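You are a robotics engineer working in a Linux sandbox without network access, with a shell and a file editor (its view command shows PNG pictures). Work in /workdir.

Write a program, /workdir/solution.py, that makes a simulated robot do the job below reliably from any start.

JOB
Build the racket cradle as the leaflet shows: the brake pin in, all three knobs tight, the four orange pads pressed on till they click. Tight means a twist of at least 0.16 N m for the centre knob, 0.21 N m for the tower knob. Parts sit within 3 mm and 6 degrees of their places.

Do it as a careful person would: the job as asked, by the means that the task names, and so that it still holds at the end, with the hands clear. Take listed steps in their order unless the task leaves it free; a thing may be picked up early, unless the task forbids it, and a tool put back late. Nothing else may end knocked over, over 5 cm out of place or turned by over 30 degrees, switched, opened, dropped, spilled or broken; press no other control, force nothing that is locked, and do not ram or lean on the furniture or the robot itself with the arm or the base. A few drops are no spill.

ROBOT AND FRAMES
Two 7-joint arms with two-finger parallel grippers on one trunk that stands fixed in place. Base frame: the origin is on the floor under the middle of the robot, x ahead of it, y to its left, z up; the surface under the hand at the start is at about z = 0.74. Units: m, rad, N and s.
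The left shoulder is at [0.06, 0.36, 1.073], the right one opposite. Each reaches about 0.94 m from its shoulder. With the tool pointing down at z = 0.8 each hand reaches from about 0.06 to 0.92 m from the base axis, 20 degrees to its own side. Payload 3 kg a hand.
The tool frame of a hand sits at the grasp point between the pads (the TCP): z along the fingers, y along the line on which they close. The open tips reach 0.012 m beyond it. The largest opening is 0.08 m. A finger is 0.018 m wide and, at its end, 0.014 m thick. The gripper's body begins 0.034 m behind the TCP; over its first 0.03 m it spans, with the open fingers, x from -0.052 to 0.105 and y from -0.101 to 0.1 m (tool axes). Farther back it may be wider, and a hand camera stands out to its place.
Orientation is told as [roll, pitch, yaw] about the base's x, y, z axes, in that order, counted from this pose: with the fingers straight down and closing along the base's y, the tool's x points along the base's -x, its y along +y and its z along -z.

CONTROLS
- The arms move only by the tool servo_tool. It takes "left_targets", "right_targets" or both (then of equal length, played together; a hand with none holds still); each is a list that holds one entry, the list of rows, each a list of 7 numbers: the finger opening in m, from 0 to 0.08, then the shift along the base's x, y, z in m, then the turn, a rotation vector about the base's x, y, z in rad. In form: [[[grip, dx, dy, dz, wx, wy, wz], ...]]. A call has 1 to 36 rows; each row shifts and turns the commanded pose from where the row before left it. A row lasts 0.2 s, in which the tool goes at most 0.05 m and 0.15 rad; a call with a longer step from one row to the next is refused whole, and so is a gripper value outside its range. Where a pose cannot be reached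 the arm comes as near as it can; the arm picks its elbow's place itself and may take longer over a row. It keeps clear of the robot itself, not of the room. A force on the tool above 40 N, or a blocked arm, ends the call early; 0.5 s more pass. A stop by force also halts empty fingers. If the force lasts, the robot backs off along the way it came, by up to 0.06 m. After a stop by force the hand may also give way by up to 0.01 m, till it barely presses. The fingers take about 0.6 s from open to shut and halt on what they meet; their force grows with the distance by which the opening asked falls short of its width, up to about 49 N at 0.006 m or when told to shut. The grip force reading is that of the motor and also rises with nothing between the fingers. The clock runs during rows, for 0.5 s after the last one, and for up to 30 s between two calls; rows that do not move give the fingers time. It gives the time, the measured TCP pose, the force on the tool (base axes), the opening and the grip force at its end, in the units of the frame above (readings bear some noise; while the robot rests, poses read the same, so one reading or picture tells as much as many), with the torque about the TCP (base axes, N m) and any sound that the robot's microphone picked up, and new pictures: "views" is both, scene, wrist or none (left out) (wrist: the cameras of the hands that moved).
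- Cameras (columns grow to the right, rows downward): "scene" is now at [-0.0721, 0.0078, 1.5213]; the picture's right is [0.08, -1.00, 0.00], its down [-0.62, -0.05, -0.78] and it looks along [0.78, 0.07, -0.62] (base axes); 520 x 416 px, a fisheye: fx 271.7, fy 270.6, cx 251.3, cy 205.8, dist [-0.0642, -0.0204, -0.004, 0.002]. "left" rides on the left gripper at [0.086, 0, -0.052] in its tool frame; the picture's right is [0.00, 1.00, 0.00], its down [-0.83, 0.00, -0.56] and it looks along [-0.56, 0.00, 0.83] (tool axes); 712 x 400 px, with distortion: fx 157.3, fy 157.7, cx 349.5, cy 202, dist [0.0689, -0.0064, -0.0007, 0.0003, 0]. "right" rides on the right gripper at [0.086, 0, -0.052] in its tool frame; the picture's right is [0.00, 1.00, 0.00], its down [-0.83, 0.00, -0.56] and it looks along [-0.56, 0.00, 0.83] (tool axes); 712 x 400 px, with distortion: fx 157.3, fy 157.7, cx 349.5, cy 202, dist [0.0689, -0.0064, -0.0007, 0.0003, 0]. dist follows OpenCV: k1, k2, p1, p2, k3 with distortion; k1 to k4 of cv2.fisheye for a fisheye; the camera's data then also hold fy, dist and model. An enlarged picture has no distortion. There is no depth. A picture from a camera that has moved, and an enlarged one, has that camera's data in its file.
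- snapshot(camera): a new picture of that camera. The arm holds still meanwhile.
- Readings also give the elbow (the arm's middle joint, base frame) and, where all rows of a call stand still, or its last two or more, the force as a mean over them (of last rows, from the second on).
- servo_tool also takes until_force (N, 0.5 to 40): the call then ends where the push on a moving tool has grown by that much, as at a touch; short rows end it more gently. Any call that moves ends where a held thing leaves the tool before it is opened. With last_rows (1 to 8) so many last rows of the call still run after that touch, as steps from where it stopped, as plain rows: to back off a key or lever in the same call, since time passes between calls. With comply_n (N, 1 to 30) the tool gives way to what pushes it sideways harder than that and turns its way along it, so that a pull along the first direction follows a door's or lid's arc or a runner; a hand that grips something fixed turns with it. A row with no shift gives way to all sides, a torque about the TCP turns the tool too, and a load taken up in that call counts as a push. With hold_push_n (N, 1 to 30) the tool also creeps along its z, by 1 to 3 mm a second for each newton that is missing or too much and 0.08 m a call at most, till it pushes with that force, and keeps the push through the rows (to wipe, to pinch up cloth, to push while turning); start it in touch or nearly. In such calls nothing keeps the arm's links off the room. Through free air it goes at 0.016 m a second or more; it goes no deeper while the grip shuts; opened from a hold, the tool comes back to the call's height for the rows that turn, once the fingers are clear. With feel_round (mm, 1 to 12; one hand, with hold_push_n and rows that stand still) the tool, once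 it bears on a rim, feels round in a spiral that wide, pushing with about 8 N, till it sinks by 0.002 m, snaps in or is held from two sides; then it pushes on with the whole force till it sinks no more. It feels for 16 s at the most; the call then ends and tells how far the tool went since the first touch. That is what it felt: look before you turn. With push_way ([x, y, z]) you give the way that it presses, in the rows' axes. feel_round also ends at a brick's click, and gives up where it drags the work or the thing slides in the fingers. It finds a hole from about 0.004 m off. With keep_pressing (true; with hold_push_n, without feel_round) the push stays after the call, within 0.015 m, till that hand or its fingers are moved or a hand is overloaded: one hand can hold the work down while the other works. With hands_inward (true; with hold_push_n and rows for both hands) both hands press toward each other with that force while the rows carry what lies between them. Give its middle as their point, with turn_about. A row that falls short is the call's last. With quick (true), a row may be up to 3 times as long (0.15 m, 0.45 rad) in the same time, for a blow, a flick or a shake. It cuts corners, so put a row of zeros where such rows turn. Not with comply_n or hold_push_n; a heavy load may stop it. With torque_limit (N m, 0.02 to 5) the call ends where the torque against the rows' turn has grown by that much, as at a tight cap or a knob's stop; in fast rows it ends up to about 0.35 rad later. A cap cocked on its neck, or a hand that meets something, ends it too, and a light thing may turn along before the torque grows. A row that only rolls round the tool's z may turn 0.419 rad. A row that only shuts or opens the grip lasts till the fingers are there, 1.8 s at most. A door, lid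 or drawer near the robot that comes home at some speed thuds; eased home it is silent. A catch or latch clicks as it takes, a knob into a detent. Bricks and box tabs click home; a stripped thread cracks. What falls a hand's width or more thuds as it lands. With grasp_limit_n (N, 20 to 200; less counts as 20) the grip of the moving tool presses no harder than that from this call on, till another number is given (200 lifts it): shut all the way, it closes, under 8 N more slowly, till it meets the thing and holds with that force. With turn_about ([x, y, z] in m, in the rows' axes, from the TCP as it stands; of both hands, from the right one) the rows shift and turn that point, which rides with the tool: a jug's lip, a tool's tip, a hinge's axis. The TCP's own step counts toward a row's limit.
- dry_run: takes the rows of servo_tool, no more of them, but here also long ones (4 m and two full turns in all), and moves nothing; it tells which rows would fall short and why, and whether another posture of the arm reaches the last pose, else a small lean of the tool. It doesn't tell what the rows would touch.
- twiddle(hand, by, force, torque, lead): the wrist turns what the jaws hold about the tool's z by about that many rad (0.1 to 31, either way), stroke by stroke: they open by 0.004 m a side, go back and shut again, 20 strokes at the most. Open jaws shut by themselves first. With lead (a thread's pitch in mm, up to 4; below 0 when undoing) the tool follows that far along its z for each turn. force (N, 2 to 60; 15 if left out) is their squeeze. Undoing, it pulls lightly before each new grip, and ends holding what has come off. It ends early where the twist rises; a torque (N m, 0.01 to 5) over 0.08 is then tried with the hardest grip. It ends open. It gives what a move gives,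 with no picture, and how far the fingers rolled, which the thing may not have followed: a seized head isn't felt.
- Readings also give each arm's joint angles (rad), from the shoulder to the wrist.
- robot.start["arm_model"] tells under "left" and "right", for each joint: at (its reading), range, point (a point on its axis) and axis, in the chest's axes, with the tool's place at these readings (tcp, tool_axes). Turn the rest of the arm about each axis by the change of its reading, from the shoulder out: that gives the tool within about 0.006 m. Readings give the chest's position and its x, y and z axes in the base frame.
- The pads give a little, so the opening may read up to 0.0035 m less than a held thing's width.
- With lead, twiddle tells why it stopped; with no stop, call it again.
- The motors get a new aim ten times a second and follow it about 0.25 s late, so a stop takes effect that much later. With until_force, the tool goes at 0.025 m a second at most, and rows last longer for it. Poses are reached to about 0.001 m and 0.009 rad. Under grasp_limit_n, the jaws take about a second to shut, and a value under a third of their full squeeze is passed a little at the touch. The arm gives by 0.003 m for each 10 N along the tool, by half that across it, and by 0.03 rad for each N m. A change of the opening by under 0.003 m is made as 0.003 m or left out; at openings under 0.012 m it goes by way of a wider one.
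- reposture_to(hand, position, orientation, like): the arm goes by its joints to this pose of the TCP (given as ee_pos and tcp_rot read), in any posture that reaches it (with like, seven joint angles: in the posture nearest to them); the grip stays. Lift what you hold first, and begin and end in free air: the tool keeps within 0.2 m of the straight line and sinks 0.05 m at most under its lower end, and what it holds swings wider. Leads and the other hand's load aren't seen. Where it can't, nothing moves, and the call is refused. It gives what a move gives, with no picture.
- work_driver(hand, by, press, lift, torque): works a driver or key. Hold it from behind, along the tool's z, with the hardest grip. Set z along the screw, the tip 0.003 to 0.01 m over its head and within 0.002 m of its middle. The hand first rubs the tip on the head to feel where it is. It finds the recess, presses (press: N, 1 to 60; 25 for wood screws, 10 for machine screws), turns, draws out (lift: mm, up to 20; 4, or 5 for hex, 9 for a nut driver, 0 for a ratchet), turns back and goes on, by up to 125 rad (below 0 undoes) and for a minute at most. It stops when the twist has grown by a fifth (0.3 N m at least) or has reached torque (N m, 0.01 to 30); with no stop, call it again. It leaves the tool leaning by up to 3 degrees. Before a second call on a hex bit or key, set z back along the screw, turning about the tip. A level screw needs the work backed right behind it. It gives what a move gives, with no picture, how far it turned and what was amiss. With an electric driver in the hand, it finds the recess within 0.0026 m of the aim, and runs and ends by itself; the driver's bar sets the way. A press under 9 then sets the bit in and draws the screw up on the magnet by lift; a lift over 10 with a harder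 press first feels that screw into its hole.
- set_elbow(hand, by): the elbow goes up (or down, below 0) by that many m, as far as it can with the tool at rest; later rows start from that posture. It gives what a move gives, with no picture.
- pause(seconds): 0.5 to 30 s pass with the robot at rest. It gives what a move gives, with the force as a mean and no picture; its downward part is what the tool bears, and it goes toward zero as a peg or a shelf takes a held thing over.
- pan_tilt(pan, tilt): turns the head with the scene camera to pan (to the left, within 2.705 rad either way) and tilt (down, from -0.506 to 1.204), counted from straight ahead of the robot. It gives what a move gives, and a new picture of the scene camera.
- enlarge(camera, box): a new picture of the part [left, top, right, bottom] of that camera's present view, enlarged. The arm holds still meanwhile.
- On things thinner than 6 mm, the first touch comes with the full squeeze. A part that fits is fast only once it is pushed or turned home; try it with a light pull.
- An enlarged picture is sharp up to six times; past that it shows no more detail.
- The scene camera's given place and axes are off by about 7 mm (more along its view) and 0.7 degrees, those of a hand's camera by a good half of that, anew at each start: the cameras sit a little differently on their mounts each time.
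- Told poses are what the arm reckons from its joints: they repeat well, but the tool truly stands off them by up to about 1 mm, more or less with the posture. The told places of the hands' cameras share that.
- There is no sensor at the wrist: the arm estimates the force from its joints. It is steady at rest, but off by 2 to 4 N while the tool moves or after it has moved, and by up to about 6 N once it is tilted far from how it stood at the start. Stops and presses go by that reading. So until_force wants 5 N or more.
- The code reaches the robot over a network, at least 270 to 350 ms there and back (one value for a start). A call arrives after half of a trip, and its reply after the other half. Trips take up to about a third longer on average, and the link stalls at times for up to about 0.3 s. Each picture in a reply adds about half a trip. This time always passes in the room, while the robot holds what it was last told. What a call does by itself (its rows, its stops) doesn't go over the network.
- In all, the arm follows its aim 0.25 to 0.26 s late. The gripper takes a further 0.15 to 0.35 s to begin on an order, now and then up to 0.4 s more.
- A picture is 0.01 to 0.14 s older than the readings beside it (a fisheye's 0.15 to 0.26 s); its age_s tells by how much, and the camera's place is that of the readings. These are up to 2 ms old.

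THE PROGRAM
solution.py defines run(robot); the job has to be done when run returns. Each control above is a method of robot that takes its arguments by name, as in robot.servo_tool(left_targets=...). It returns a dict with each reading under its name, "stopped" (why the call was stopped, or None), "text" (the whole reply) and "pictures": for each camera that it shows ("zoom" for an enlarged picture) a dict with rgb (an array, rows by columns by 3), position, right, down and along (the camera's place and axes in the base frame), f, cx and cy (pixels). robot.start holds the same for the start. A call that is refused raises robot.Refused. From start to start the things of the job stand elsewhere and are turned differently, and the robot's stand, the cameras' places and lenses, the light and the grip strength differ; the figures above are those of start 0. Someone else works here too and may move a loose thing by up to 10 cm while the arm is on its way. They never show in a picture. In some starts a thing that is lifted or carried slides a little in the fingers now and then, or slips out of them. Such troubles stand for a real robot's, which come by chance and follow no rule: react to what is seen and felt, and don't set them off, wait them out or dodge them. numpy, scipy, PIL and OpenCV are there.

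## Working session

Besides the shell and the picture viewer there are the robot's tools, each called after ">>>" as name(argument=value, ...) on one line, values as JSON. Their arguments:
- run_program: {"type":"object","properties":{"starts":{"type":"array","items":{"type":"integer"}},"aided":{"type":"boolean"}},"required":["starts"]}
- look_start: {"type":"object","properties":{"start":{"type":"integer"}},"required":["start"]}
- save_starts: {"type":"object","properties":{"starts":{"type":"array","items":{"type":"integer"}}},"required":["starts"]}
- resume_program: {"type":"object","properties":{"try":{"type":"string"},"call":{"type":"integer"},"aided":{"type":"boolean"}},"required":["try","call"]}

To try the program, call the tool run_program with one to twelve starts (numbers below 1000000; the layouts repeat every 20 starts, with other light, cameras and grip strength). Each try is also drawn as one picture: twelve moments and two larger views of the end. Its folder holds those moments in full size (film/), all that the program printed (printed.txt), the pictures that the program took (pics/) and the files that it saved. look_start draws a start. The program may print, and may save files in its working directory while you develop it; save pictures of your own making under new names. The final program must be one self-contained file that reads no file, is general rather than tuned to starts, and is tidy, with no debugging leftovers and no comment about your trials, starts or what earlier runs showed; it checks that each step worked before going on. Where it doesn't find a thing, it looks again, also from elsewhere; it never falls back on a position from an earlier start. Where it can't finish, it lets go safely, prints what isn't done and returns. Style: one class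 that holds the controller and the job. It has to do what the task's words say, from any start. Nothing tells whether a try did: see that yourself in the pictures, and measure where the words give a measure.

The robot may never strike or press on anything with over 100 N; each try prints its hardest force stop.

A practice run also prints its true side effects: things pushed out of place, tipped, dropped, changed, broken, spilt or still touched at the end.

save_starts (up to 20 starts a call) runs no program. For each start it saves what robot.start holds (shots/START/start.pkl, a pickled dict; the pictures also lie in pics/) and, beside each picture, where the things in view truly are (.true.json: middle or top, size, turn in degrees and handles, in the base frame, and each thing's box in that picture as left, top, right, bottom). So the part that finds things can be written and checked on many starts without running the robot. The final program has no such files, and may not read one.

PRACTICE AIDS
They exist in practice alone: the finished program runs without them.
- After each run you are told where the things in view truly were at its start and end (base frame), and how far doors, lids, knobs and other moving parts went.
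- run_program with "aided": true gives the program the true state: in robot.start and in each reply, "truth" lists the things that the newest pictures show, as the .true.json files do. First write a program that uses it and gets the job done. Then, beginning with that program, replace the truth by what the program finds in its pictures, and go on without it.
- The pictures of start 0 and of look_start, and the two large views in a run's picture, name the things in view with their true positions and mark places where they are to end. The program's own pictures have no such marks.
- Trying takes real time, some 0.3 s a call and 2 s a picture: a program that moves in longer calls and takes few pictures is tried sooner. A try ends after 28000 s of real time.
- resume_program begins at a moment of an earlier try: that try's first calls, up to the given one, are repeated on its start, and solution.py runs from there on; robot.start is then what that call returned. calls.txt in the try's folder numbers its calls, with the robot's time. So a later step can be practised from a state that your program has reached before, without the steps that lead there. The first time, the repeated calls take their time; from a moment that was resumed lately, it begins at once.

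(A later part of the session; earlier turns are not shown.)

```bash
cd /workdir; sed -n 520,1012p src/f_job.py
```

```text
                    plan = self.plan(part, np.array(places), 5, grips=grips)
                    if plan:
                        found += [(cost + plan.cost + 0.2 * rank + 0.3 * len(tips), plan)
                                  for cost in [onward(there)] if cost < BLOCKED]
                        break
                if len(found) > 5:
                    break
            if found:
                return min(found, key=lambda option: option[0])[1]
        return None

    def cost_of(self, part, seats, others):
        plan = self.plan(part, seats, FITS[part.kind].slack, others)
        return plan.cost if plan else BLOCKED

    def access(self, part):
        """The cost of taking a loose part past the fixtures and the cradle, as that will stand when the part is due."""
        cradle, last = list(self.cradle), max(index for index, step in enumerate(STEPS) if step[0] == part.kind)
        for kind, carrier, seat in STEPS[len(cradle):last]:
            cradle.append(thing_of(kind, cradle[carrier].pose @ seat))
        return self.cost_of(part, part.pose[None], cradle + [thing for thing in self.things if thing.kind in FIXTURES])

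    def hindrances(self, part):
        """The loose parts that leave the hand less room to take this one, the worst first."""
        def grips_without(*gone):
            return len(self.in_reach(grips_of(part, all_holds(part.kind), height_map(self.without(part, *gone)))))

        near = [thing for thing in self.loose() if thing is not part and thing.kind != 'bar'
                and norm(centre(thing) - centre(part)) < thing.shape.radius + part.shape.radius + 110]
        gains = [grips_without(thing) - grips_without(*(other for other in near if other is not thing)) for thing in near]
        least = grips_without() - grips_without(*near)
        return [near[index] for index in np.argsort(gains)[::-1] if gains[index] > least]

    def haul(self, bar, seats):
        """A plan that slides the bar by a pair of its rods to where it can be taken by its middle, or None."""
        others, found = self.without(bar), []
        ground = self.ground(8, height_map(others))
        grips = grips_of(bar, ROD_HOLDS, height_map(others))
        for x, y, turn in itertools.product(range(-15, -136, -20), (0, 25, -25, 50, -50), (0, 0.12, -0.12, 0.25, -0.25)):
            place = shifted(turned(bar.pose, turn * UP, centre(bar)), (x, y, 0))
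            if all(overlap(ground, apply(pose, bar.shape.skin)) < 1 for pose in poses_between(bar.pose, place, 10, 0.05)):
                plan = self.plan(bar, place[None], 1, grips=grips)
                onward = self.cost_of(copied(bar, pose=place), seats, others) if plan else BLOCKED
                if onward < BLOCKED:
                    found.append((0.5 * plan.cost + onward + np.hypot(x, y) / 150 + abs(turn), plan))
        return min(found, key=lambda option: option[0])[1] if found else None

    # Handling

    def grip(self, part, plan):
        """Grips the part as planned, after a last look at it from between the fingers."""
        hand, grip = plan.hand, plan.grip
        hand.opening = grip.opening
        clearance = 10 + overlap(self.ground(6), apply(grip.tool, hand_points(grip.opening)))
        self.travel(hand, shifted(grip.tool, max(55, clearance) * UP))
        view, others, seen = self.picture(hand, centre(part), part.shape.radius + 15), self.without(part), copied(part)
        slide(view, seen, 6, others)
        refine([view], seen, [2, 2, 0.5, 0.001, 0.001, 0.001], reaches_for(view, seen, 1.5), others)
        found = agreement(view, seen, others) > 0.25
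        if not found and shown_share(view, seen, others) > 0.3:
            part.score, self.lost_at = 0.0, centre(part)
            raise RuntimeError(f'the {part.kind} has moved')
        correction = (centre(seen) - centre(part)) * (1, 1, 0) * found
        goal, part.pose = shifted(grip.tool, correction), shifted(part.pose, correction)
        if self.feel_down(hand, shifted(goal, 10 * UP), step=5) > 2.5 or self.feel_down(hand, goal, step=2.5) > 3:
            self.lift(hand, 50)
            raise RuntimeError(f'the fingers met something on their way to the {part.kind}')
        self.jaws(hand, 0, grasp_limit_n=20 if part.kind in SOFT else 200)
        if not -(8 if part.kind in SOFT else 5.5) < self.width(hand) - grip.width < 2.5:
            self.jaws(hand, grip.opening)
            self.lift(hand, 50)
            raise RuntimeError(f'the fingers missed the {part.kind}')
        grasp = inverse(self.tool(hand)) @ part.pose
        line = grasp[:3, :3] @ part.pose[:3, :3].T @ goal[:3, 1]
        grasp = turned(grasp, swing(line, Y), apply(grasp, grip.point))
        hand.grasp = shifted(grasp, -apply(grasp, grip.point)[1] * Y)
        hand.held, hand.held_width, hand.room = part, self.width(hand), grip.opening
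        self.things, hand.source = others, part.pose

    def take(self, part, plan):
        self.grip(part, plan)
        self.gauge_grasp(plan.hand)
        if not self.draw_up(plan.hand, 15):
            self.let_go(plan.hand)
            raise RuntimeError(f'the {part.kind} is caught')

    def drag(self, part, plan):
        """Slides the part over the table to its planned place."""
        hand, motion = plan.hand, plan.seat @ inverse(part.pose)
        self.grip(part, plan)
        poses = poses_between(self.tool(hand), motion @ self.tool(hand), 4, 0.02)
        self.play(hand, [shifted(pose, UP) for pose in poses], until_force=20)
        self.let_go(hand)

    def gauge_grasp(self, hand):
        """Measures the part just gripped; as its height is still known, this also tells how the camera misjudges depth."""
        expected, hand.bias = apply(hand.grasp, hand.held.shape.middle), np.zeros(3)
        self.measure_grasp(hand)
        seen, axes = apply(hand.grasp, hand.held.shape.middle), self.tool(hand)[:3, :3]
        way = unit(seen - hand.camera[:3, 3])
        weighted = axes @ way / np.square([0.7, 0.7, 0.35])
        hand.bias = way * np.clip(weighted @ axes @ (seen - expected) / (weighted @ axes @ way + 0.1), -4, 4)
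        hand.grasp = shifted(hand.grasp, -hand.bias)

    def let_go(self, hand, away=45):
        """Opens the fingers and lifts them clear; the part is taken to stay where it was held."""
        part, hand.held = hand.held, None
        part.pose = self.tool(hand) @ hand.grasp
        self.things.append(part)
        self.jaws(hand, hand.room)
        self.lift(hand, away)
        return part

    def measure_grasp(self, hand):
        """Finds how the part sits in the fingers now; it may have slid or swung about the line between the pads."""
        part, tool = hand.held, self.tool(hand)
        view = self.picture(hand, apply(tool @ hand.grasp, part.shape.middle), min(part.shape.radius + 8, 110))
        view.screens = view.screens[:1]
        trials = [(0, 0, 0, 0)] + [(0.06, x, z, turn) for x, z, turn in
                                   [(0, 4, 0), (0, 8, 0), (4, 0, 0), (-4, 0, 0), (0, -4, 0), (0, 0, 0.12), (0, 0, -0.12),
                                    (0, 0, 0.3), (0, 0, -0.3)]]
        before, across = shifted(hand.grasp, hand.bias), 0.02 if part.kind in SOFT else 0.5
        best, best_score = tool @ before, 0.3
        for handicap, x, z, turn in trials:
            trial = copied(part, pose=tool @ shifted(turned(before, turn * Y, np.zeros(3)), (x, 0, z)), carrier=hand)
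            doubt = [3, across, 3, 0.02, 0.1, 0.02] if handicap else [2, across, 2, 0.01, 0.03, 0.02]
            refine([view], trial, doubt, reaches_for(view, trial, 2.5 if handicap else 1.5), axes=tool[:3, :3])
            score = agreement(view, trial, []) - handicap
            if score > best_score:
                best, best_score = trial.pose, score
            if best_score > 0.62:
                break
        hand.grasp = shifted(inverse(tool) @ best, -hand.bias)

    def put_down(self, part, plan):
        """Takes the part to a place on the table."""
        hand = plan.hand
        self.take(part, plan)
        self.travel(hand, shifted(plan.seat @ inverse(hand.grasp), 30 * UP))
        self.measure_grasp(hand)
        self.set_down(hand, shifted(plan.seat, plan.early * UP))

    def set_down(self, hand, pose):
        goal = pose @ inverse(hand.grasp)
        floor = overlap(self.ground(2), apply(goal, hand_points(hand.room, hand.held_width)))
        self.feel_down(hand, shifted(goal, max(8, floor + 1) * UP), step=5)
        self.feel_down(hand, shifted(goal, max(-1, floor + 0.5) * UP), force=6, step=1.5)
        self.let_go(hand)

    def carry_along(self, thing, pose):
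        """Gives a thing of the cradle a new pose, and moves all that sits on it."""
        for other in self.things:
            if other.carrier is thing:
                self.carry_along(other, pose @ inverse(thing.pose) @ other.pose)
        thing.pose = pose

    def track(self, view, thing, doubt):
        """Measures a thing of the cradle anew, if the view bears it out."""
        others, trials = self.without(thing), []
        height, tilt = (0.1, 0.003) if thing.kind == 'arm' else (0.02, 2e-4)
        for turn in (0, 0.04, -0.04, 0.08, -0.08, 0.13, -0.13) if doubt > 3 else (0,):
            trial = copied(thing, pose=turned(thing.pose, turn * UP, centre(thing)))
            if doubt > 3:
                slide(view, trial, 2 * doubt, others)
            refine([view], trial, [doubt, doubt, height, tilt, tilt, doubt / 120], reaches_for(view, trial, doubt + 1), others)
            trials.append((agreement(view, trial, others) - 0.2 * abs(turn), trial.pose))
        score, pose = max(trials, key=lambda trial: trial[0])
        if score > 0.35:
            self.carry_along(thing, pose)
        return score > 0.35

    def find_cradle(self, hand):
        """Measures the base and the bar on it from above; if they have been moved, finds them again."""
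        for offset in ((-40, 0, 260), (-70, 0, 390), (-50, 190, 300), (-50, -190, 300)):
            view = self.look(hand, centre(self.base), np.array(offset), 0.85 * offset[2])
            if not self.track(view, self.base, 6):
                found = detect(view, 'base', self.loose(), self.bounds, 0.3)
                if not found:
                    continue
                self.carry_along(self.base, found[0].pose)
            for bar in self.of('bar'):
                if bar.carrier:
                    self.track(view, bar, 5)
            return
        raise LookupError('the base is not to be seen')

    def insert(self, hand, carrier, seat):
        """Lowers the held part onto its rod or into its hole and lets go; the seat is given in the carrier's frame."""
        fit = FITS[hand.held.kind]

        def above(height):
            return shifted(carrier.pose @ seat @ inverse(hand.grasp), height * UP)

        def height():
            return self.tool(hand)[2, 3] - above(0)[2, 3]

        for _ in range(4):
            self.aim_at(hand, carrier, apply(carrier.pose @ seat, np.zeros(3)) + fit.entry * UP, above(fit.entry + 25))
            self.travel(hand, above(fit.entry + 22))
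            self.measure_grasp(hand)
            end = max(fit.short - 1, 1 + overlap(self.ground(2), apply(above(0), hand_points(hand.room, hand.held_width))))
            if end > fit.on or not self.reaches(hand, above(end), self.ground(2)):
                raise RuntimeError(f'the {hand.held.kind} has slid too far in the fingers')
            self.move(hand, above(fit.entry + 14), step=6)
            self.feel_down(hand, above(fit.entry + 5), step=3)
            self.feel_down(hand, above(end), step=2)
            if height() > fit.on:
                self.play(hand, [self.tool(hand)] * 2, hold_push_n=8, feel_round=4, push_way=[0, 0, -1])
                if max(fit.on, end + 3) < height() < fit.entry - 3:
                    self.feel_down(hand, shifted(self.tool(hand), (end - height()) * UP), force=10, step=2)
            if height() < fit.on + 1 or not self.draw_up(hand, fit.entry + 12 - height()):
                part = self.let_go(hand, 20 if is_round(hand.held.kind) else 35)
                part.carrier, part.seat = carrier, seat
                return part
        raise RuntimeError(f'the {hand.held.kind} does not go on')

    def aim_at(self, hand, carrier, point, hover):
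        """Measures the carrier with the hand as it will stand over the point, but drawn aside so that the point shows."""
        ground, points = self.ground(10), self.outline_points(hand)
        back, aside = unit(cross(hover[:3, 1], UP)), unit(hover[:3, 1] * (1, 1, 0))
        screens = [Record(shape=hand_shape(self.width(hand)), pose=np.eye(4)), copied(hand.held, pose=hand.grasp)]
        options = []
        for by, side, up in itertools.product((65, 30, 0, -40), (0, -45, 45, -90, 90), (15, 60)):
            pose = shifted(hover, by * back + side * aside + up * UP)
            pose = shifted(pose, np.clip(10 + overlap(ground, apply(pose, points)), 0, 100) * UP)
            view = Record(**vars(hand.lens), pose=pose @ hand.camera,
                          screens=[copied(screen, pose=pose @ screen.pose) for screen in screens])
            shown = apply(carrier.pose, visible_edges(view, carrier, self.things)[:, :3])
            way = unit(point - view.pose[:3, 3])
            worth = np.exp(-norm(shown - point) / 40).sum() * (way @ view.pose[:3, 2] > 0.78) * way[2] ** 2
            options.append((-worth / (1 + norm((pose - hover)[:3, 3]) / 150), pose))
        pose = next((pose for _, pose in sorted(options, key=lambda option: option[0])
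                     if self.reaches(hand, pose, ground)), hover)
        for _ in range(2):
            try:
                self.travel(hand, pose)
            except RuntimeError:
                hand.barred += [hover] if hand.held else []
                raise
            before = carrier.pose
            if self.track(self.picture(hand, point - 15 * UP, 110 if carrier is self.base else 60), carrier, 2):
                return
            self.find_cradle(hand)
            change = carrier.pose @ inverse(before)
            pose, point = change @ pose, apply(change, point)

    def height_over(self, part):
        """Looks at a part on its rod and tells how far it stands above its seat; None if it isn't there.

        A part that seems to stand high is also seen from the other side.
        """
        hand, seat, heights = self.busy or self.hand_near(centre(part)), part.carrier.pose @ part.seat, []
        others, entry, middle = self.without(part), FITS[part.kind].entry, apply(seat, part.shape.middle)
        outward = unit((seat[:3, 3] - centre(self.base) - (1, 0, 0)) * (1, 1, 0))
        tips, tilt = ((0, -0.05, -0.1), 0.04) if part.kind in TIPPING else ((0,), 0.02)
        for side in (cross(UP, outward), -cross(UP, outward), outward):
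            view = self.look(hand, middle, 130 * UP + 85 * side, max(part.shape.radius + 25, 60))
            self.track(view, part.carrier, 2)
            seat = part.carrier.pose @ part.seat
            trials = [copied(part, pose=shifted(turned(seat, tip * seat[:3, 1], middle * (1, 1, 0) + seat[2, 3] * UP), up * UP))
                      for tip in tips for up in np.arange(0, entry + 4, 2.0)]
            trials.sort(key=lambda trial: -edge_support(view, trial, others, 2.0)[0])
            for trial in trials[:3]:
                refine([view], trial, [0.8, 0.8, 3, tilt, tilt, 0.3 if is_round(part.kind) else 0.06],
                       reaches_for(view, trial, 2.5), others)
            best = max(trials[:3], key=lambda trial: rate([view], trial, others))
            if best.score > SURE and norm((best.pose - seat)[:2, 3]) < 3:
                heights.append(centre(best)[2] - middle[2])
                part.pose = shifted(best.pose, (max(0, np.mean(heights)) - heights[-1]) * UP)
                if len(heights) == 2 or heights[0] < FITS[part.kind].short + 2:
                    break
        return np.mean(heights) if heights else None

    def from_above(self, point, opening, sweep=(0,), line=np.zeros(3)):
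        """A hand and an upright pose at a point in which it has room, also when turned by the angles of the sweep.

        The fingers close along the line, if one is given and room allows.
        """
        options = []
        for hand in self.hands:
            ground, roomy, outer = self.ground(2), self.ground(6), hand_points(opening)
            for yaw in np.arange(24) * np.pi / 12:
                tools = np.array([frame(point, tool_axes(yaw + angle)) for angle in sweep])
                points = np.vstack([apply(tool, outer) for tool in tools])
                rise = max(0, overlap(ground, points) + 1)
                cost = rise + max(0, overlap(roomy, points)) / 20 + self.effort(hand, tools).max()
                options.append((cost + 2 * abs(tools[0, :3, 0] @ line) + (hand is not self.busy), rise, hand, tools, ground))
        for cost, rise, hand, tools, ground in sorted(options, key=lambda option: option[0]):
            if cost < 20 and all(self.reaches(hand, tool, ground) for tool in tools):
                return hand, shifted(tools[0], rise * UP)
        raise RuntimeError('no hand has room there')

    def press(self, top, opening, force):
        """Presses on the top of a part with the fingertips."""
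        hand, tool = self.from_above(top + 14 * UP, opening)
        hand.opening = opening
        self.travel(hand, shifted(tool, (35 if opening else 12) * UP))
        self.feel_down(hand, shifted(tool, UP), step=4)
        self.feel_down(hand, shifted(tool, -20 * UP), force=force, step=1)
        self.lift(hand, 40)

    def tighten(self, knob, height):
        """Runs a knob down its thread, in strokes that keep the fingers clear of its neighbours; tells whether it got tight.

        Where the cradle gives way, the hand circles round the knob in a stroke; the next one begins on that circle's middle.
        """
        opening, across = 2 * knob.shape.corners[:, 0].max() + 15, knob.carrier.pose[:3, 1] * (knob.carrier is not self.base)
        hand, tool = self.from_above(apply(knob.pose, (0, 0, 16)) - height * UP, opening, np.linspace(0, -STROKE, 5), across)
        hand.opening, chord = opening, (np.eye(3) - rot(0, 0, -STROKE))[:2, :2]
        self.travel(hand, shifted(tool, (height + 25) * UP))
        if any(self.feel_down(hand, shifted(tool, (height + up) * UP), step=step) > 4 for up, step in ((10, 4), (0, 2.5))):
            self.lift(hand, 25)
            return False
        for count in range(1, 36):
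            start = self.tool(hand)
            text = self.call('twiddle', hand=hand.name, by=STROKE, force=25, torque=TIGHT, lead=PITCH)['text']
            hand.opening = max(opening, self.width(hand))
            if 'torque asked for' in text or 'hold nothing' in text:
                break
            miss = np.r_[np.linalg.solve(chord, (self.tool(hand) - start)[:2, 3]) + (start - tool)[:2, 3], 0]
            tool = shifted(tool, unit(miss) * np.clip(norm(miss) - 1.2, 0, 5))
            goal = shifted(tool, max(0, height - count * PITCH * STROKE / (2 * np.pi)) * UP)
            if self.play(hand, poses_between(self.tool(hand), goal), until_force=9)['stopped']:
                break
        self.jaws(hand, opening)
        self.lift(hand, 25)
        return 'torque asked for' in text

    # The job

    def fetch(self, kind, carrier, seat):
        """Gets a part of the kind into a hand, held so that it can go to its seat."""
        slack, short = FITS[kind].slack, FITS[kind].short
        for _ in range(8):
            seats = shifted(carrier.pose @ seat, short * UP) @ likenesses(kind)
            self.search(kind)
            parts = [part for part in self.loose(kind) if part.score > SURE]
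            parts = [part for part in parts if norm(centre(part) - seats[0, :3, 3]) < part.shape.radius + 25] or parts
            plans = [self.plan(part, seats, slack) for part in parts]
            index = min(range(len(parts)), key=lambda i: plans[i].cost if plans[i] else BLOCKED + lean(parts[i].pose))
            part = self.inspect(plans[index].hand if plans[index] else self.hand_near(centre(parts[index])), parts[index])
            plan = self.plan(part, seats, slack)
            if plan:
                self.take(part, plan)
                return plan
            self.rearrange(part, seats)
        raise RuntimeError(f'the {kind} could not be brought to hand')

    def rearrange(self, part, seats):
        """Brings a part that can't go straight to its seat to a better place, or else puts a neighbour out of its way."""
        def onward(there):
            cost = 2 * self.cost_of(there, seats, self.without(part))
            return min(cost, 12) if lean(there.pose) < lean(part.pose) - 0.8 else cost

        if plan := self.stopover(part, onward):
            self.put_down(part, plan)
        elif plan := part.kind == 'bar' and self.haul(part, seats):
            self.drag(part, plan)
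        elif not any(self.put_aside(thing, centre(part)) for thing in (*self.hindrances(part), part)):
            raise RuntimeError(f'no way is found to take the {part.kind}')

    def put_aside(self, part, shunned):
        """Moves a loose part away from a point, to where it can be taken later; tells whether there was a way to."""
        plan = self.stopover(part, self.access, shunned)
        if plan:
            part = self.inspect(plan.hand, part)
            plan = self.stopover(part, self.access, shunned)
        if plan:
            self.put_down(part, plan)
        return bool(plan)

    def clear_site(self):
        """Moves those loose parts aside that the cradle would shut in as it grows."""
        for part in self.loose():
            near = norm(centre(part) - centre(self.base)) < 320 + part.shape.radius
            if near and part.kind != 'bar' and part.score > SURE and self.access(part) > 2.5:
                now = self.cost_of(part, part.pose[None], self.without(*self.loose()))
                if now < self.access(part) - 1:
                    self.put_aside(part, centre(self.base))

    def mount(self, kind, carrier, upright):
        """Puts a part on its seat, given in the frame of the thing that carries it, and makes sure that it sits."""
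        part = None
        self.left.barred, self.right.barred = [], []
        for _ in range(8):
            try:
                if not (part and part.carrier):
                    self.clear_site()
                    plan, self.clicks = self.fetch(kind, carrier, upright), 0
                    part = self.insert(plan.hand, carrier, inverse(carrier.pose) @ shifted(plan.seat, -FITS[kind].short * UP))
                return self.secure(part, upright)
            except RuntimeError as setback:
                print(f'{kind}: {setback}; trying again')
                self.recover()
        raise LookupError(f'the {kind} could not be put on')

    def secure(self, part, upright):
        """Checks that a part sits on its seat, and presses or screws it home as its kind needs."""
        kind, tight = part.kind, False
        for attempt in range(6):
            height = self.height_over(part)
            if height is None:
                self.find_cradle(self.busy)
                height = self.height_over(part)
            if height is None:
                part.carrier, self.lost_at, self.things = None, centre(part), self.without(part)
                raise RuntimeError(f'the {kind} is not on its seat')
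            fast = tight if kind in KNOBS else self.clicks > 0 or kind != 'pad'
            if fast and height < (3 if kind in TIPPING else 2.2 + 0.4 * attempt):
                return part
            if height > FITS[kind].entry - 3 or attempt == 5:
                break
            if kind in KNOBS:
                tight = self.tighten(part, max(height, 0))
                self.flatten(part)
                self.find_cradle(self.busy)
            else:
                point, opening = PRESSES[kind]
                top = apply(part.carrier.pose @ upright, point) + height * UP
                self.press(top, opening, min(39, 27 + 6 * attempt if kind == 'pad' else 12 + 5 * attempt))
        if height < 4.5:
            self.doubts.append(f'a {kind} is on, but was not felt or heard to go home')
            return part
        part.carrier, part.score = None, 1.0
        raise RuntimeError(f'the {kind} is stuck above its seat')

    def square_bar(self):
        """Turns the bar back in line with the base, by a tower knob, if it has crept round in the play of its pin."""
        bar, = self.of('bar')
        for _ in range(3):
            self.find_cradle(self.busy)
            askew = (heading(bar.pose) - heading(self.base.pose) + QUARTER_TURN) % HALF_TURN - QUARTER_TURN
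            if not 0.012 < abs(askew) < 0.07:
                return
            knob = min(self.of('tower knob'), key=lambda knob: norm((centre(knob) - (480, 0, 0))[:2]))
            hand, tool = self.from_above(apply(knob.pose, (0, 0, 18)), 47, line=bar.pose[:3, 1])
            hand.opening = 47
            self.travel(hand, shifted(tool, 25 * UP))
            if self.feel_down(hand, tool, step=3) < 3:
                self.jaws(hand, 0, grasp_limit_n=20)
                goal = turned(self.tool(hand), -(askew + 0.004 * np.sign(askew)) * UP, centre(bar))
                self.play(hand, poses_between(self.tool(hand), goal, 1.5), until_force=15)
                self.jaws(hand, 47, grasp_limit_n=200)
            self.lift(hand, 25)

    def flatten(self, knob):
        """Notes that what lies under a tightened knob lies flat."""
        for thing in self.things:
            if thing.kind in TIPPING and thing.carrier and norm((thing.pose - knob.pose)[:2, 3]) < 10:
                thing.pose = thing.carrier.pose @ thing.seat

    def recover(self):
        """Puts what a hand still holds back where it was taken, or else on a free spot."""
        for hand in self.hands:
            part = hand.held
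            if not part:
                continue
            ground = self.ground(2)
            places = [hand.source] + [place for pose in (hand.source, self.tool(hand) @ hand.grasp)
                                      for place in self.free_places(part, pose[:3, :3])]
            for place in places:
                tool = shifted(place @ inverse(hand.grasp), 6 * UP)
                if (hand.held and apply(place, part.shape.corners)[:, 2].min() < TABLE + 16
                        and overlap(ground, apply(tool, self.outline_points(hand))) < 0 and self.reaches(hand, tool, ground)):
                    try:
                        self.travel(hand, shifted(tool, 35 * UP))
                        self.set_down(hand, place)
                    except RuntimeError as setback:
                        print(f'{part.kind}: {setback}')
            if hand.held:
                self.feel_down(hand, frame(self.tool(hand)[:3, 3] * (1, 1, 0) + TABLE * UP, self.tool(hand)[:3, :3]))
                self.let_go(hand)

    def build(self):
        try:
            self.survey()
            self.find_cradle(self.busy)
            for kind, carrier, seat in STEPS[len(self.cradle):]:
                self.cradle.append(self.mount(kind, self.cradle[carrier], seat))
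        except (LookupError, RuntimeError, self.robot.Refused) as trouble:
            print(f'Stopped: {trouble}. Not done: {", ".join(step[0] for step in STEPS[max(1, len(self.cradle)):])}.')
            self.recover()
        for finish in [self.square_bar] * (len(self.cradle) == len(STEPS)) + [lambda: self.busy and self.park(self.busy)]:
            try:
                finish()
            except (LookupError, RuntimeError, self.robot.Refused) as trouble:
                print(f'In finishing: {trouble}.')
        if len(self.cradle) == len(STEPS):
            print(f'Not done: {"; ".join(self.doubts)}.' if self.doubts else 'The cradle is built.')


def run(robot):
    CradleBuilder(robot).build()
```

```bash
cd /workdir; sed -n 274,290p src/f_job.py; cat dev/st.py; cat dev/sim.py; ls runs | tr '\n' ' '
```

```text
    def hand_near(self, point):
        return min(self.hands, key=lambda hand: norm((point - hand.chain.points[1])[:2]) - 120 * (hand is self.busy))

    def of(self, kind):
        return [thing for thing in self.things if thing.kind == kind]

    def loose(self, kind=None):
        return [thing for thing in self.things if thing.kind in PARTS and not thing.carrier and kind in (None, thing.kind)]

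    def without(self, *gone):
        return [thing for thing in self.things if not any(thing is other for other in gone)]

    def notice(self, view, wanted=PARTS):
        """Follows the loose parts that the view shows, and looks for those that are not where they were."""
        for thing in self.loose():
            others = self.without(thing)
            if shown_share(view, thing, others) > 0.75:
"""offline: load a pickled state into a builder with a fake robot: c=state('014_start0',80)"""
exec(open('/workdir/dev/t12.py').read().split("if __name__")[0])
exec(open('/workdir/dev/appendix.py').read().split('def draw')[0].replace("open('log.txt', 'w')","sys.stdout"))
def state(run,call):
    R=Fake(int(run.split('start')[1])%20); c=CradleBuilder(R); vars(c).update(pickle.load(open('/workdir/runs/%s/state_%04d.pkl'%(run,call),'rb')))
    for t in c.things: t.shape=SHAPES[t.kind]
    for h in c.hands: R.q[h.name]=c.joints(h); R.ch[h.name]=h.chain
    return c
"""offline planning simulation: sim.py layouts seeds [v] ; vision is stubbed, motion follows the IK"""
exec(open('/workdir/dev/st.py').read())
import collections, traceback
RNG=np.random.default_rng(0)
def slide(*a,**k): pass
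def refine(views,thing,doubt,*a,**k): pass
def agreement(*a): return .8
def shown_share(*a): return .5
def detect(*a,**k): return []
def find_hole_end(*a): pass
def edge_support(*a): return 1,1
def rate(views,thing,things): thing.score=.8; return .8
def settle(views,thing,things,doubt=3):
    thing.true=getattr(thing,'true',thing.pose)
    thing.pose=shifted(turned(thing.true,RNG.normal(0,.004,3),centre(thing)),RNG.normal(0,.6,3)); thing.score=.8; return .8
class Robot(Fake):
    want=0; w={'left':80,'right':80}
    def servo_tool(s,**a):
        h='left' if 'left_targets' in a else 'right'; r=Fake.servo_tool(s,**a)
        r[h+'_gripper_width']=max(r[h+'_gripper_width'],s.want/1e3)
        if a.get('until_force',0)>20: r['heard']='snap'
        return r
    def twiddle(s,hand,**a): return dict(s.reply(hand),text='torque asked for')
class Sim(CradleBuilder):
    verbose=False
    def note(s,*a):
        s.notes.append(' '.join(short(x) for x in a))
        if s.verbose: print('   ',s.notes[-1])
    def picture(s,hand,*a):
        s.pics+=1; return Record(screens=[None],pose=s.tool(hand)@hand.camera,f=500)
    def notice(s,*a):
        for t in s.loose(): t.score=.8
        if s.dropped: s.things.append(s.dropped); s.dropped=None
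    def gauge_grasp(s,hand): pass
    def measure_grasp(s,hand):
        hand.grasp=shifted(hand.grasp,RNG.normal(0,.3,3)*(1,0,1))
        if s.step==s.drop_step and hand.held.kind!='bar':
            s.drop_step=None; p=hand.held; hand.held=None; s.robot.want=0
            a,b=p.pose[:3,3],s.tool(hand)[:3,3]; s.lost_at=a+RNG.uniform(0,1)*(b-a)
            s.dropped=s.scatter(p,s.lost_at,120,True); s.note('DROP',p); raise RuntimeError('dev slip')
    def height_over(s,part,*a):
        part.pose=part.carrier.pose@part.seat; CradleBuilder.height_over(s,part,*a); part.pose=part.carrier.pose@part.seat; return 0.0
    def scatter(s,p,at,far,tumble):
        others=s.without(p); H=height_map(others); F=height_map([t for t in others if t.kind in TRAYS])
        for _ in range(500):
            d=RNG.normal(size=2); spot=at[:2]+unit(d)*far*np.sqrt(RNG.uniform())
            rests=[r for r,_ in p.shape.rests if p.kind!='pin' or abs(r[2,2])<.01]
            axes=rot(0,0,RNG.uniform(0,6.28))@rests[RNG.integers(len(rests))] if tumble else rot(0,0,RNG.uniform(-.5,.5))@p.pose[:3,:3]
            T=resting(p.shape,axes,spot,others); pts=apply(T,p.shape.skin)
            if overlap(widened(H,2),pts)<.5 and (pts[:,:2]>s.bounds[0]).all() and (pts[:,:2]<s.bounds[1]).all():
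                p.pose=p.true=T; break
        p.score=.8; return p
    def grip(s,part,plan,*a,**k):
        s.robot.want=plan.grip.width
        if s.verbose: s.note('take',part,plan)
        return CradleBuilder.grip(s,part,plan,*a,**k)
    def let_go(s,hand,*a):
        s.robot.want=0; p=CradleBuilder.let_go(s,hand,*a)
        if apply(p.pose,p.shape.corners)[:,2].min()<TABLE+20 and p.kind!='pin':
            ups=np.vstack([r[2]@likenesses(p.kind)[:,:3,:3] for r,_ in p.shape.rests]); up=ups[(ups@p.pose[2,:3]).argmax()]
            p.pose=resting(p.shape,rot(*swing(p.pose[:3,:3]@up,UP))@p.pose[:3,:3],centre(p),s.without(p))
        p.true=p.pose; return p
    def put_down(s,part,plan,*a,**k):
        s.note('put',part,plan.hand,plan.seat); s.puts+=1; return CradleBuilder.put_down(s,part,plan,*a,**k)
    def drag(s,part,plan):
        s.note('drag',part,plan); s.puts+=100; return CradleBuilder.drag(s,part,plan)
    def inspect(s,hand,part):
        if s.step==s.move_step:
            s.move_step=None; s.scatter(part,centre(part),100,False); s.note('MOVE',part)
        return CradleBuilder.inspect(s,hand,part)
    def mount(s,kind,*a):
        s.step+=1
        if s.verbose: print('step',s.step,kind)
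        return CradleBuilder.mount(s,kind,*a)
    def survey(s): pass
def make(layout,seed):
    global RNG; RNG=np.random.default_rng(seed*100+layout)
    f=sorted(glob.glob('/workdir/runs/02[34]_start%d/state_*.pkl'%layout))[0]
    R=Robot(layout); c=Sim(R); vars(c).update(pickle.load(open(f,'rb')))
    for t in c.things: t.shape=SHAPES[t.kind]
    for h in c.hands: R.q[h.name]=c.joints(h); R.ch[h.name]=h.chain; c.readings.update(R.reply(h.name))
    fresh=Sim(R)
    for h,g in zip(c.hands,fresh.hands): h.home=g.home; [setattr(h,k,v) for k,v in vars(g).items() if not hasattr(h,k)]
    c.bounds[1,1]=np.clip(c.bounds[0,1]+1330,c.bounds[1,1]-30,c.bounds[1,1]+120)
    if layout==17 and c.of('leaflet')[0].pose[0,3]<500: c.of('leaflet')[0].pose=frame((700,-100,740))
    c.cradle=[c.base]; c.notes=[]; c.pics=c.puts=0; c.step=-1; c.dropped=None
    c.move_step=RNG.integers(16) if seed else None; c.drop_step=RNG.integers(16) if seed%2==0 and seed else None
    c.missing=[k for k in PARTS for _ in range(SHAPES[k].count-len(c.of(k)))]
    for k in c.missing: c.things.append(c.scatter(thing_of(k,np.eye(4)),centre(c.of(TRAYS[k not in TIPPING])[0]),130,False))
    return c
def one(a):
    global print
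    import builtins
    c=make(*a); t=time.process_time(); out=[]
    print=lambda *x: (out.append(' '.join(map(str,x))),Sim.verbose and builtins.print(*x))
    try: c.build()
    except Exception: out.append(traceback.format_exc()[-600:])
    print=builtins.print
    ok=out[-1]=='The cradle is built.'; cnt=collections.Counter(o.replace('; trying again','').split('. Not done')[0] for o in out if 'dev slip' not in o and o!='The cradle is built.')
    return ok,'%d/%d %s cpu%.0f calls%s puts%d %s %s %s'%(*a,'ok' if ok else 'FAIL@%d'%c.step,time.process_time()-t,c.robot.n,c.puts,c.missing or '',dict(cnt) or '','' if ok else [n for n in c.notes if n[:4] in('MOVE','DROP')])
if __name__=='__main__':
    rng=lambda s:[i for a in s.split(',') for i in (range(int(a.split('-')[0]),int(a.split('-')[-1])+1))]
    jobs=[tuple(map(int,a.split('/'))) for a in sys.argv[1].split(',')] if '/' in sys.argv[1] else [(l,s) for s in rng(sys.argv[2]) for l in rng(sys.argv[1])]; Sim.verbose='v' in sys.argv[3:]
    import multiprocessing as mp
    res=[]
    for ok,line in (map(one,jobs) if len(jobs)==1 else mp.Pool(2).imap(one,jobs)):
        res.append(ok)
        if not('q' in sys.argv[3:] and ok and '{' not in line): print(line[:420],flush=True)
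    print(sum(res),'of',len(res))
002_start0 003_start0 004_start0 005_start0 006_start0 007_start0 008_start0 009_start0 009_start10 009_start4 010_start1 010_start11 010_start13 010_start15 010_start17 010_start2 010_start3 010_start5 010_start6 010_start7 010_start8 010_start9 011_start0 011_start1 012_start0 012_start1 013_start1 014_start0 014_start1 015_start1 016_start1 017_start1 018_start1 019_start1 020_start1 021_start1 022_start1 023_start0 023_start2 023_start3 023_start4 023_start5 023_start6 023_start7 023_start8 024_start1 024_start10 024_start11 024_start12 024_start13 024_start14 024_start15 024_start16 024_start17 024_start18 024_start19 024_start9 025_start13 025_start14 025_start16 025_start9 026_start16 027_start1 027_start10 027_start11 027_start12 027_start13 027_start15 027_start17 027_start18 027_start19 
```

```bash
cd /workdir; cat dev/appendix.py; cat src/b_models.py
```

```text
# ---- development appendix (not part of the final program)
import functools, os, pickle, time, traceback
STOP_AFTER = None
LOG = open('log.txt', 'w')
DEPTH = [0]


def say(*a):
    print('  ' * DEPTH[0] + ' '.join(str(x) for x in a), file=LOG, flush=True)


def ps(T):
    R = T[:3, :3]
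    return '(%.1f %.1f %.1f | yaw %.1f lean %.1f)' % (*T[:3, 3], np.degrees(np.arctan2(R[1, 0], R[0, 0])), np.degrees(lean(T)))


def ts(T):
    R = T[:3, :3]
    return '(%.1f %.1f %.1f | yaw %.1f slant %.1f)' % (*T[:3, 3], np.degrees(np.arctan2(-R[0, 1], R[1, 1])), np.degrees(slant(T)))


def short(x):
    if isinstance(x, Record):
        if hasattr(x, 'chain'): return x.name
        if hasattr(x, 'kind'): return '%s%s s%.2f' % (x.kind, ps(x.pose), getattr(x, 'score', 0))
        if hasattr(x, 'grip'): return 'plan[%s c%.2f take%s w%d o%d early%.1f seat%s]' % (x.hand.name, x.cost, ts(x.grip.tool), x.grip.width, x.grip.opening, x.early, ps(x.seat))
        return 'rec'
    if isinstance(x, np.ndarray):
        return (ts(x) if x[2, 2] < -0.3 else ps(x)) if x.shape == (4, 4) else str(np.round(x, 1).tolist()) if x.size < 7 else 'arr%s' % (x.shape,)
    if isinstance(x, (float, np.floating)): return '%.2f' % x
    if isinstance(x, (list, tuple)): return '[' + ', '.join(short(y) for y in x[:5]) + ']'
    if callable(x): return 'fn'
    return str(x)


def draw(v, things, scale=1):
    im = np.ascontiguousarray((255 * (v.rgb / 255) ** .75).astype(np.uint8)[:, :, ::-1])
    for t in things:
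        E = visible_edges(v, t, things)
        if not len(E): continue
        m = match_edges(v, t.pose, E, 2)
        for u, w, d in zip(m.pixels, m.weight, m.miss):
            cv2.circle(im, tuple(int(x) for x in u * 16), 14, (255, 255, 0) if w > .2 and abs(d) < 1.2 else (255, 0, 255), -1, cv2.LINE_AA, 4)
    return im


class Dev(CradleBuilder):
    count = 0
    pending = None
    usual = set('clock|chest position|chest axes|head pan, tilt'.split('|')) | {a + b for a in ('left_', 'right_') for b in 'ee_pos|tcp_rot|force|torque|gripper_width|grip_force|joint angles|elbow'.split('|')}
    shots = []

    def __init__(self, robot):
        if robot.start['clock'] > 1:
            self.robot, self.readings = robot, dict(robot.start)
        else:
            super().__init__(robot)

    def flush(self):
        if self.pending:
            v, tag = self.pending
            held = [copied(h.held, pose=v.screens[0].pose @ h.grasp) for h in self.hands if h.held and h.name == v.hand]
            rec = dict(n=v.n, tag=tag, hand=v.hand, mount=inverse(v.told) @ v.pose, tool=v.screens[0].pose, width=v.width, tint=v.tint, call=v.call, truth=v.truth,
                       things=[(t.kind, t.pose.copy(), t.score, bool(t.carrier)) for t in self.things], held=[(t.kind, t.pose) for t in held], bounds=self.bounds)
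            self.shots.append(rec)
            pickle.dump(self.shots, open('shots.pkl', 'wb'))
            self.pending = None

    def call(self, control, **a):
        self.flush()
        Dev.count += 1
        try:
            r = super().call(control, **a)
        except Exception as e:
            say('#%d' % Dev.count, control, 'REFUSED', e)
            raise
        self.last = r
        if control != 'enlarge':
            n = a.get('hand') or ('left' if 'left_targets' in a else 'right')
            h = self.left if n == 'left' else self.right
            rows = a.get(n + '_targets', [[]])[0]
            opts = {k: v for k, v in a.items() if not k.endswith('targets') and k not in ('hand', 'like', 'position', 'orientation')}
            extra = [l for l in r['text'].split('\n') if l.strip() and (l.split(':')[0] not in self.usual) and not l.startswith(('truth', 'stopped')) and 'joints allow' not in l and 'mean force' not in l and 'stops so far' not in l and not l.startswith('hardest press')]
            say('#%d t%.0f' % (Dev.count, r['clock']), control[:7], n[0], len(rows), opts or '', ts(self.tool(h)), 'w%.1f' % self.width(h),
                'F%s' % np.round(r[n + '_force']).astype(int).tolist(), 'Tz%.2f' % r[n + '_torque'][2], 'q3 %.2f ey%.0f' % (r[n + '_joint angles'][2], r[n + '_elbow'][1] * 1000), (r['stopped'] or '').replace('the force on the tool changed by as much as was asked', 'TOUCH').split('; the commanded')[0], ' | '.join(extra)[:400])
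        return r

    def picture(self, hand, *a, **k):
        v = super().picture(hand, *a, **k)
        v.n, v.hand, v.width, v.tint, v.call, v.truth = len(self.shots), hand.name, self.width(hand), hand.tint, Dev.count, self.last.get('truth')
        tag = '/'.join(f.name for f in traceback.extract_stack() if f.name not in ('wrapped', 'picture', 'run', 'build', 'look', 'mount') and 'solution' in f.filename)
        self.pending = v, tag
        say('#%d picture %d' % (Dev.count, v.n), tag)
        if v.truth:
            now = {(t['name'].split()[-1], tuple(np.round(np.array(t['centre']) * 1000).astype(int).tolist()), int(t['yaw']), int(t['tilt'])) for t in v.truth if 'centre' in t}
            if getattr(Dev, 'truths', None) and now - Dev.truths: say('TRUE', '; '.join('%s %s y%d t%d' % t for t in now - Dev.truths))
            Dev.truths = getattr(Dev, 'truths', set()) | now
        return v

    def mount(self, kind, *a, **k):
        self.flush()
        n = sum(bool(t.carrier) for t in self.things)
        state = {k: v for k, v in vars(self).items() if k not in ('robot', 'last', 'pending')}
        state['readings'] = {k: v for k, v in self.readings.items() if k not in ('pictures', 'truth')}
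        pickle.dump(state, open('state_%04d.pkl' % Dev.count, 'wb'))
        say('=== STEP', n, kind, 'resume at call', Dev.count, 'cpu %.0f' % time.process_time())
        if STOP_AFTER is not None and n >= STOP_AFTER:
            raise LookupError('dev stop')
        return super().mount(kind, *a, **k)

    def survey(self):
        if self.robot.start['clock'] > 1:
            import glob
            def miss(f):
                r = pickle.load(open(f, 'rb'))['readings']
                return sum(np.abs(np.subtract(r[k], self.robot.start[k])).sum() for k in ('left_joint angles', 'right_joint angles')) + abs(r['clock'] - self.robot.start['clock']) / 1000
            RESUME = min(glob.glob('/workdir/runs/*_%s/state_*.pkl' % os.getcwd().split('_')[-1])[::-1], key=miss)
            say('resumed from', RESUME, miss(RESUME))
            vars(self).update(pickle.load(open(RESUME, 'rb')))
            self.readings.update(self.robot.start)
            Dev.count = int(RESUME[-8:-4])
            for t in self.things: t.shape = SHAPES[t.kind]
            for h in self.hands: h.bias = getattr(h, 'bias', np.zeros(3))
            self.clicks = 0
            for t in self.things:
                if t.kind in TIPPING and t.carrier and getattr(t, 'seat', None) is None:
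                    x = np.sign(apply(inverse(t.carrier.pose), t.pose[:3, 3])[0])
                    t.seat = frame((160 * x, 0, 62 if t.kind == 'arm' else 72), rot(0, 0, 0 if x > 0 else np.pi))
            for t in self.of('tower knob'):
                if t.carrier: self.flatten(t)
            return
        super().survey()
        for h in self.hands: say('mount', h.name, np.round(h.mount[:3, 3], 2), np.round(rotvec(h.mount[:3, :3]) * 1000, 1), h.tint)
        say('bounds', self.bounds.round().tolist())
        for t in self.things: say('  found', short(t))


def traced(name):
    f = getattr(Dev, name)

    @functools.wraps(f)
    def wrapped(self, *a, **k):
        say('>', name, *[short(x) for x in a])
        DEPTH[0] += 1
        t = time.process_time()
        try:
            r = f(self, *a, **k)
        except Exception as e:
            say('!', type(e).__name__, e)
            raise
        finally:
            DEPTH[0] -= 1
        after = [short(x) for x in a if isinstance(x, Record) and hasattr(x, 'kind')] if name in AFTER else []
        if name == 'measure_grasp': after = [ps(self.tool(a[0]) @ a[0].grasp), 'in tool', np.round(a[0].grasp[:3, 3], 2), np.round(np.degrees(rotvec(a[0].grasp[:3, :3] @ FINGERS_DOWN)), 1)]
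        if name == 'gauge_grasp': after = ['bias', np.round(a[0].bias, 2), 'in tool', np.round(a[0].grasp[:3, 3], 2)]
        if r is not None or after or time.process_time() - t > 1:
            say('<', name, '' if r is None else short(r), *after, 'cpu %.1f' % (time.process_time() - t) if time.process_time() - t > 1 else '')
        return r
    setattr(Dev, name, wrapped)


AFTER = ('inspect', 'track', 'height_over', 'take')
QUIET = set('plan viewpoint access cost_of in_reach free_places withdraw arrive draw_up check_hold has_room reaches legs route swing_to call tool joints width play move feel_down lift jaws ground posture_for outline_points routes picture hand_near of loose without effort new_hand carry_along steps build travel look flush survey free_spots'.split())
for _name in [n for n in dir(CradleBuilder) if not n.startswith('_') and n not in QUIET and callable(getattr(CradleBuilder, n)) and not isinstance(vars(CradleBuilder).get(n), staticmethod)]:
    traced(_name)


def run(robot):
    dev = Dev(robot)
    try:
        dev.build()
    except Exception:
        say(traceback.format_exc())
        print(traceback.format_exc()[-700:])
    dev.flush()
    for t in dev.things: say('  end', short(t))
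    import resource
    print('calls', Dev.count, 'clock %.0f' % dev.readings['clock'], 'cpu %.0f' % time.process_time(), 'MB', resource.getrusage(0).ru_maxrss // 1000)
# ------------------------------------------------------------------------------------------ models

UPRIGHT = np.eye(3)
UPSIDE_DOWN = rot(HALF_TURN, 0, 0)
ON_SIDE = rot(QUARTER_TURN, 0, 0)
ON_END = rot(0, QUARTER_TURN, 0)


def base_shape():
    solids = [box('green', (-100, 100), (-60, 60), (0, 21.5), edges='hs', pitch=8),
              column('green', 23.6, 21.5, 40, edges='h'),
              box('yellow', (42, 68), (-13, 13), (21.5, 47), edges='hs'),
              column('metal', 8, 40, 58.7, edges='s'), column('metal', 8, 58.7, 60, tip=6.7, edges='f'),
              column('metal', 4, 60, 78, edges='s', pitch=1.5), column('metal', 4, 78, 79, tip=3, edges='h')]
    return body(solids, [rim(4.7, 47, (55, 0))], colour='green', count=1, rests=[(UPRIGHT, 2 * np.pi)])


def ring_shape():
    return body([column('white', 23, 0, 9)], [rim(8.55, 9), rim(8.55, 0, facing=-1)], colour='white', count=1,
                rests=[(UPRIGHT, 0), (ON_SIDE, HALF_TURN)])


def bar_shape():
    solids = [box('grey', (-180, 180), (-22.5, 22.5), (0, 12), edges='hs', pitch=8)]
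    for side in (-1, 1):
        for x, radius, top, chamfer in ((160, 4, 101, 1), (138, 3, 84, 1.4)):
            solids += [column('metal', radius, 12, top - chamfer, (side * x, 0), edges='s'),
                       column('metal', radius, top - chamfer, top, (side * x, 0), radius - chamfer, edges='h')]
    return body(solids, [rim(8.6, 12), rim(4.9, 12, (55, 0)), rim(4.9, 12, (-55, 0))], colour='grey', count=1,
                rests=[(UPRIGHT, HALF_TURN), (ON_SIDE, 2 * np.pi)])


def pin_shape():
    solids = [column('metal', 2.45, 0, 1.5, tip=4, edges='f'), column('metal', 4, 1.5, 39, edges='s', pitch=2),
              column('yellow', 9, 39, 57, pitch=2)]
    leaning = [(rot(angle, 0, 0), 2 * np.pi) for angle in (0.4, 0.7, 1.0, QUARTER_TURN)]
    return body(solids, colour='yellow', count=1, rests=[(UPRIGHT, 0), *leaning, (UPSIDE_DOWN, 0)])


def knob_shape(colour, radius, count):
    radii = radius - 1.2 * np.maximum(np.cos(np.arange(64) * np.pi / 4), 0) ** 1.5
    outline = circle(radii, count=64)
    solids = [column(colour, 0.6 * radius, 0, 4, edges='f'), prism(colour, outline, 4, 16.8, edges='f'),
              prism(colour, outline, 16.8, 18, circle(radii - 0.8, count=64), edges='fh')]
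    return body(solids, [rim(5.7, 18, count=32), rim(4.05, 18, count=32), rim(4.05, 0, facing=-1)], colour=colour,
                count=count, rests=[(UPRIGHT, np.pi / 4), (UPSIDE_DOWN, np.pi / 4), (ON_SIDE, 2 * np.pi)])


def block_shape():
    rims = [rim(4.7, z, (x, 0), facing) for x in (-11, 11) for z, facing in ((50, 1), (0, -1))]
    return body([box('green', (-23, 23), (-16, 16), (0, 50))], rims, colour='green', count=2,
                rests=[(UPRIGHT, HALF_TURN), (ON_SIDE, HALF_TURN), (ON_END, HALF_TURN)])


def arm_shape():
    leg = np.array([(-10, 20), (-55.4, 92.5), (-64.2, 99.3), (-75.2, 94.4), (-76.2, 84.5), (-34, 20)])
    solids = [box('blue', (-34, 14), (-20, 20), (0, 10), pitch=2.5)]
    for side in (-1, 1):
        at = (-66.4, side * 88.5)
        solids += [prism('blue', (leg * (1, side))[::side], 0, 10, edges='fh', pitch=5),
                   column('metal', 5.9, 10, 40.6, at, edges='hs'), column('metal', 3.4, 40.6, 54.6, at, edges='s'),
                   column('metal', 3.4, 54.6, 56, at, 2.1, edges='h')]
    rims = [rim(radius, z, (x, 0), facing) for radius, x in ((4.5, 0), (3.5, -22)) for z, facing in ((10, 1), (0, -1))]
    return body(solids, rims, colour='blue', count=2,
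                rests=[(UPRIGHT, 2 * np.pi), (rot(0, 2.6, 0), 2 * np.pi), (rot(0, -1.65, 0), 2 * np.pi)])


def support_shape():
    solids = [box('black', (-55, 14), (-13, 13), (0, 12)), box('black', (-54.5, -46), (-8.6, 8.6), (12, 53.5)),
              box('metal', (-46, -44.2), (-8, 8), (35.3, 51.6))]
    rims = [rim(radius, z, (x, 0), facing) for radius, x in ((4.5, 0), (3.5, -22)) for z, facing in ((12, 1), (0, -1))]
    rests = [UPRIGHT, ON_SIDE, ON_SIDE.T, ON_END.T, rot(0, 2.52, 0)]
    return body(solids, rims, colour='black', count=2, rests=[(rest, 2 * np.pi) for rest in rests])


def pad_shape():
    solids = [column('orange', 12, 0, 8, pitch=2), column('orange', 12, 8, 13, tip=8.5, edges='s', pitch=2),
              column('orange', 8.5, 13, 18, tip=12, edges='s', pitch=2), column('orange', 12, 18, 26, edges='fs', pitch=2),
              column('orange', 12, 26, 27, tip=11, edges='fh')]
    return body(solids, [rim(3.9, 0, facing=-1, count=32)], colour='orange', count=4,
                rests=[(UPRIGHT, 0), (UPSIDE_DOWN, 0), (ON_SIDE, 2 * np.pi)])


def tray_shape(half, *extras):
    solids = [box('wood', (-154, 154), (-half, half), (0, 8), edges='h', pitch=10), *extras]
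    solids += [box('wood', x, (-half, half), (0, 12), edges='h', pitch=10) for x in ((-160, -154), (154, 160))]
    return body(solids, colour='wood', count=1, rests=[(UPRIGHT, 0)])


def leaflet_shape():
    """The leaflet stands like a tent; its ridge runs along y."""
    foot = np.array([(0, -210), (200, -210), (200, 210), (0, 210)], float)
    tent = prism('paper', foot, 0, 280, foot * (0.01, 1) + (99, 0), edges='fs', pitch=12)
    return body([tent], colour='paper', count=1, rests=[])


def hand_shape(opening):
    """The fingers and the lower end of the palm, in the tool frame."""
    def patch(x, y0, y1, side=1, out=0):
        return (np.array([(-x, y0), (x, y0), (x, y1), (-x, y1)]) + (0, out))[::side] * (1, side)

    solids = [prism('hand', patch(31, -102, 102), -60, -36, patch(21, -101, 101), edges='')]
    for side in (-1, 1):
        finger = side, opening / 2
        solids += [prism('hand', patch(9, 0, 14.2, *finger), -7, 10, edges=''),
                   prism('hand', patch(10.5, 9, 26.5, *finger), -25, -7, patch(9, 6, 14.2, *finger), edges=''),
                   prism('hand', patch(10.5, 9, 26.5, *finger), -37, -25, edges='')]
    return Record(solids=solids, middle=np.zeros(3), radius=1000.0)


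SHAPES = {'base': base_shape(), 'left tray': tray_shape(110), 'leaflet': leaflet_shape(), 'bar': bar_shape(),
          'right tray': tray_shape(105, box('wood', (99, 125), (-78, -52), (8, 38))),
          'arm': arm_shape(), 'block': block_shape(), 'support': support_shape(), 'ring': ring_shape(),
          'centre knob': knob_shape('red', 19, 1), 'tower knob': knob_shape('black', 16, 2),
          'pad': pad_shape(), 'pin': pin_shape()}
TRAYS = ('left tray', 'right tray')
FIXTURES = ('base', 'leaflet', *TRAYS)
PARTS = ('bar', 'arm', 'block', 'centre knob', 'pad', 'tower knob', 'support', 'ring', 'pin')


def thing_of(kind, pose):
    return Record(kind=kind, shape=SHAPES[kind], pose=pose, carrier=None, seat=None, score=0.0)


def copied(thing, **changes):
    return Record(**{**vars(thing), **changes})
```

```bash
cd /workdir; ls runs/027_start1 | tr '\n' ' '; grep -n "STEP\|^ *!" runs/027_start1/log.txt | cut -c1-150 | tail -32; cat runs/027_start1/printed.txt | head -20
```

```text
calls.txt film film.png log.txt pics printed.txt shots.pkl solution.py state_0035.pkl state_0060.pkl state_0085.pkl state_0112.pkl state_0188.pkl state_0216.pkl state_0244.pkl state_0270.pkl state_0295.pkl state_0335.pkl 85:  === STEP 0 ring resume at call 35 cpu 21
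147:  === STEP 1 bar resume at call 60 cpu 23
208:  === STEP 2 pin resume at call 85 cpu 28
272:  === STEP 3 centre knob resume at call 112 cpu 31
399:  === STEP 4 block resume at call 188 cpu 36
462:  === STEP 5 block resume at call 216 cpu 40
526:  === STEP 6 arm resume at call 244 cpu 42
589:  === STEP 7 arm resume at call 270 cpu 46
650:  === STEP 8 support resume at call 295 cpu 50
683:      ! RuntimeError the support slipped out of the fingers
684:    ! RuntimeError the support slipped out of the fingers
750:  === STEP 9 support resume at call 335 cpu 56
770:      ! RuntimeError no way is found to take the support
771:    ! RuntimeError no way is found to take the support
790:      ! RuntimeError no way is found to take the support
791:    ! RuntimeError no way is found to take the support
810:      ! RuntimeError no way is found to take the support
811:    ! RuntimeError no way is found to take the support
830:      ! RuntimeError no way is found to take the support
831:    ! RuntimeError no way is found to take the support
850:      ! RuntimeError no way is found to take the support
851:    ! RuntimeError no way is found to take the support
870:      ! RuntimeError no way is found to take the support
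871:    ! RuntimeError no way is found to take the support
890:      ! RuntimeError no way is found to take the support
891:    ! RuntimeError no way is found to take the support
910:      ! RuntimeError no way is found to take the support
911:    ! RuntimeError no way is found to take the support
913:  ! LookupError the support could not be put on
support: the support slipped out of the fingers; trying again
support: no way is found to take the support; trying again
support: no way is found to take the support; trying again
support: no way is found to take the support; trying again
support: no way is found to take the support; trying again
support: no way is found to take the support; trying again
support: no way is found to take the support; trying again
support: no way is found to take the support; trying again
support: no way is found to take the support; trying again
Stopped: the support could not be put on. Not done: support, tower knob, tower knob, pad, pad, pad, pad.
calls 370 clock 905 cpu 70 MB 187
```

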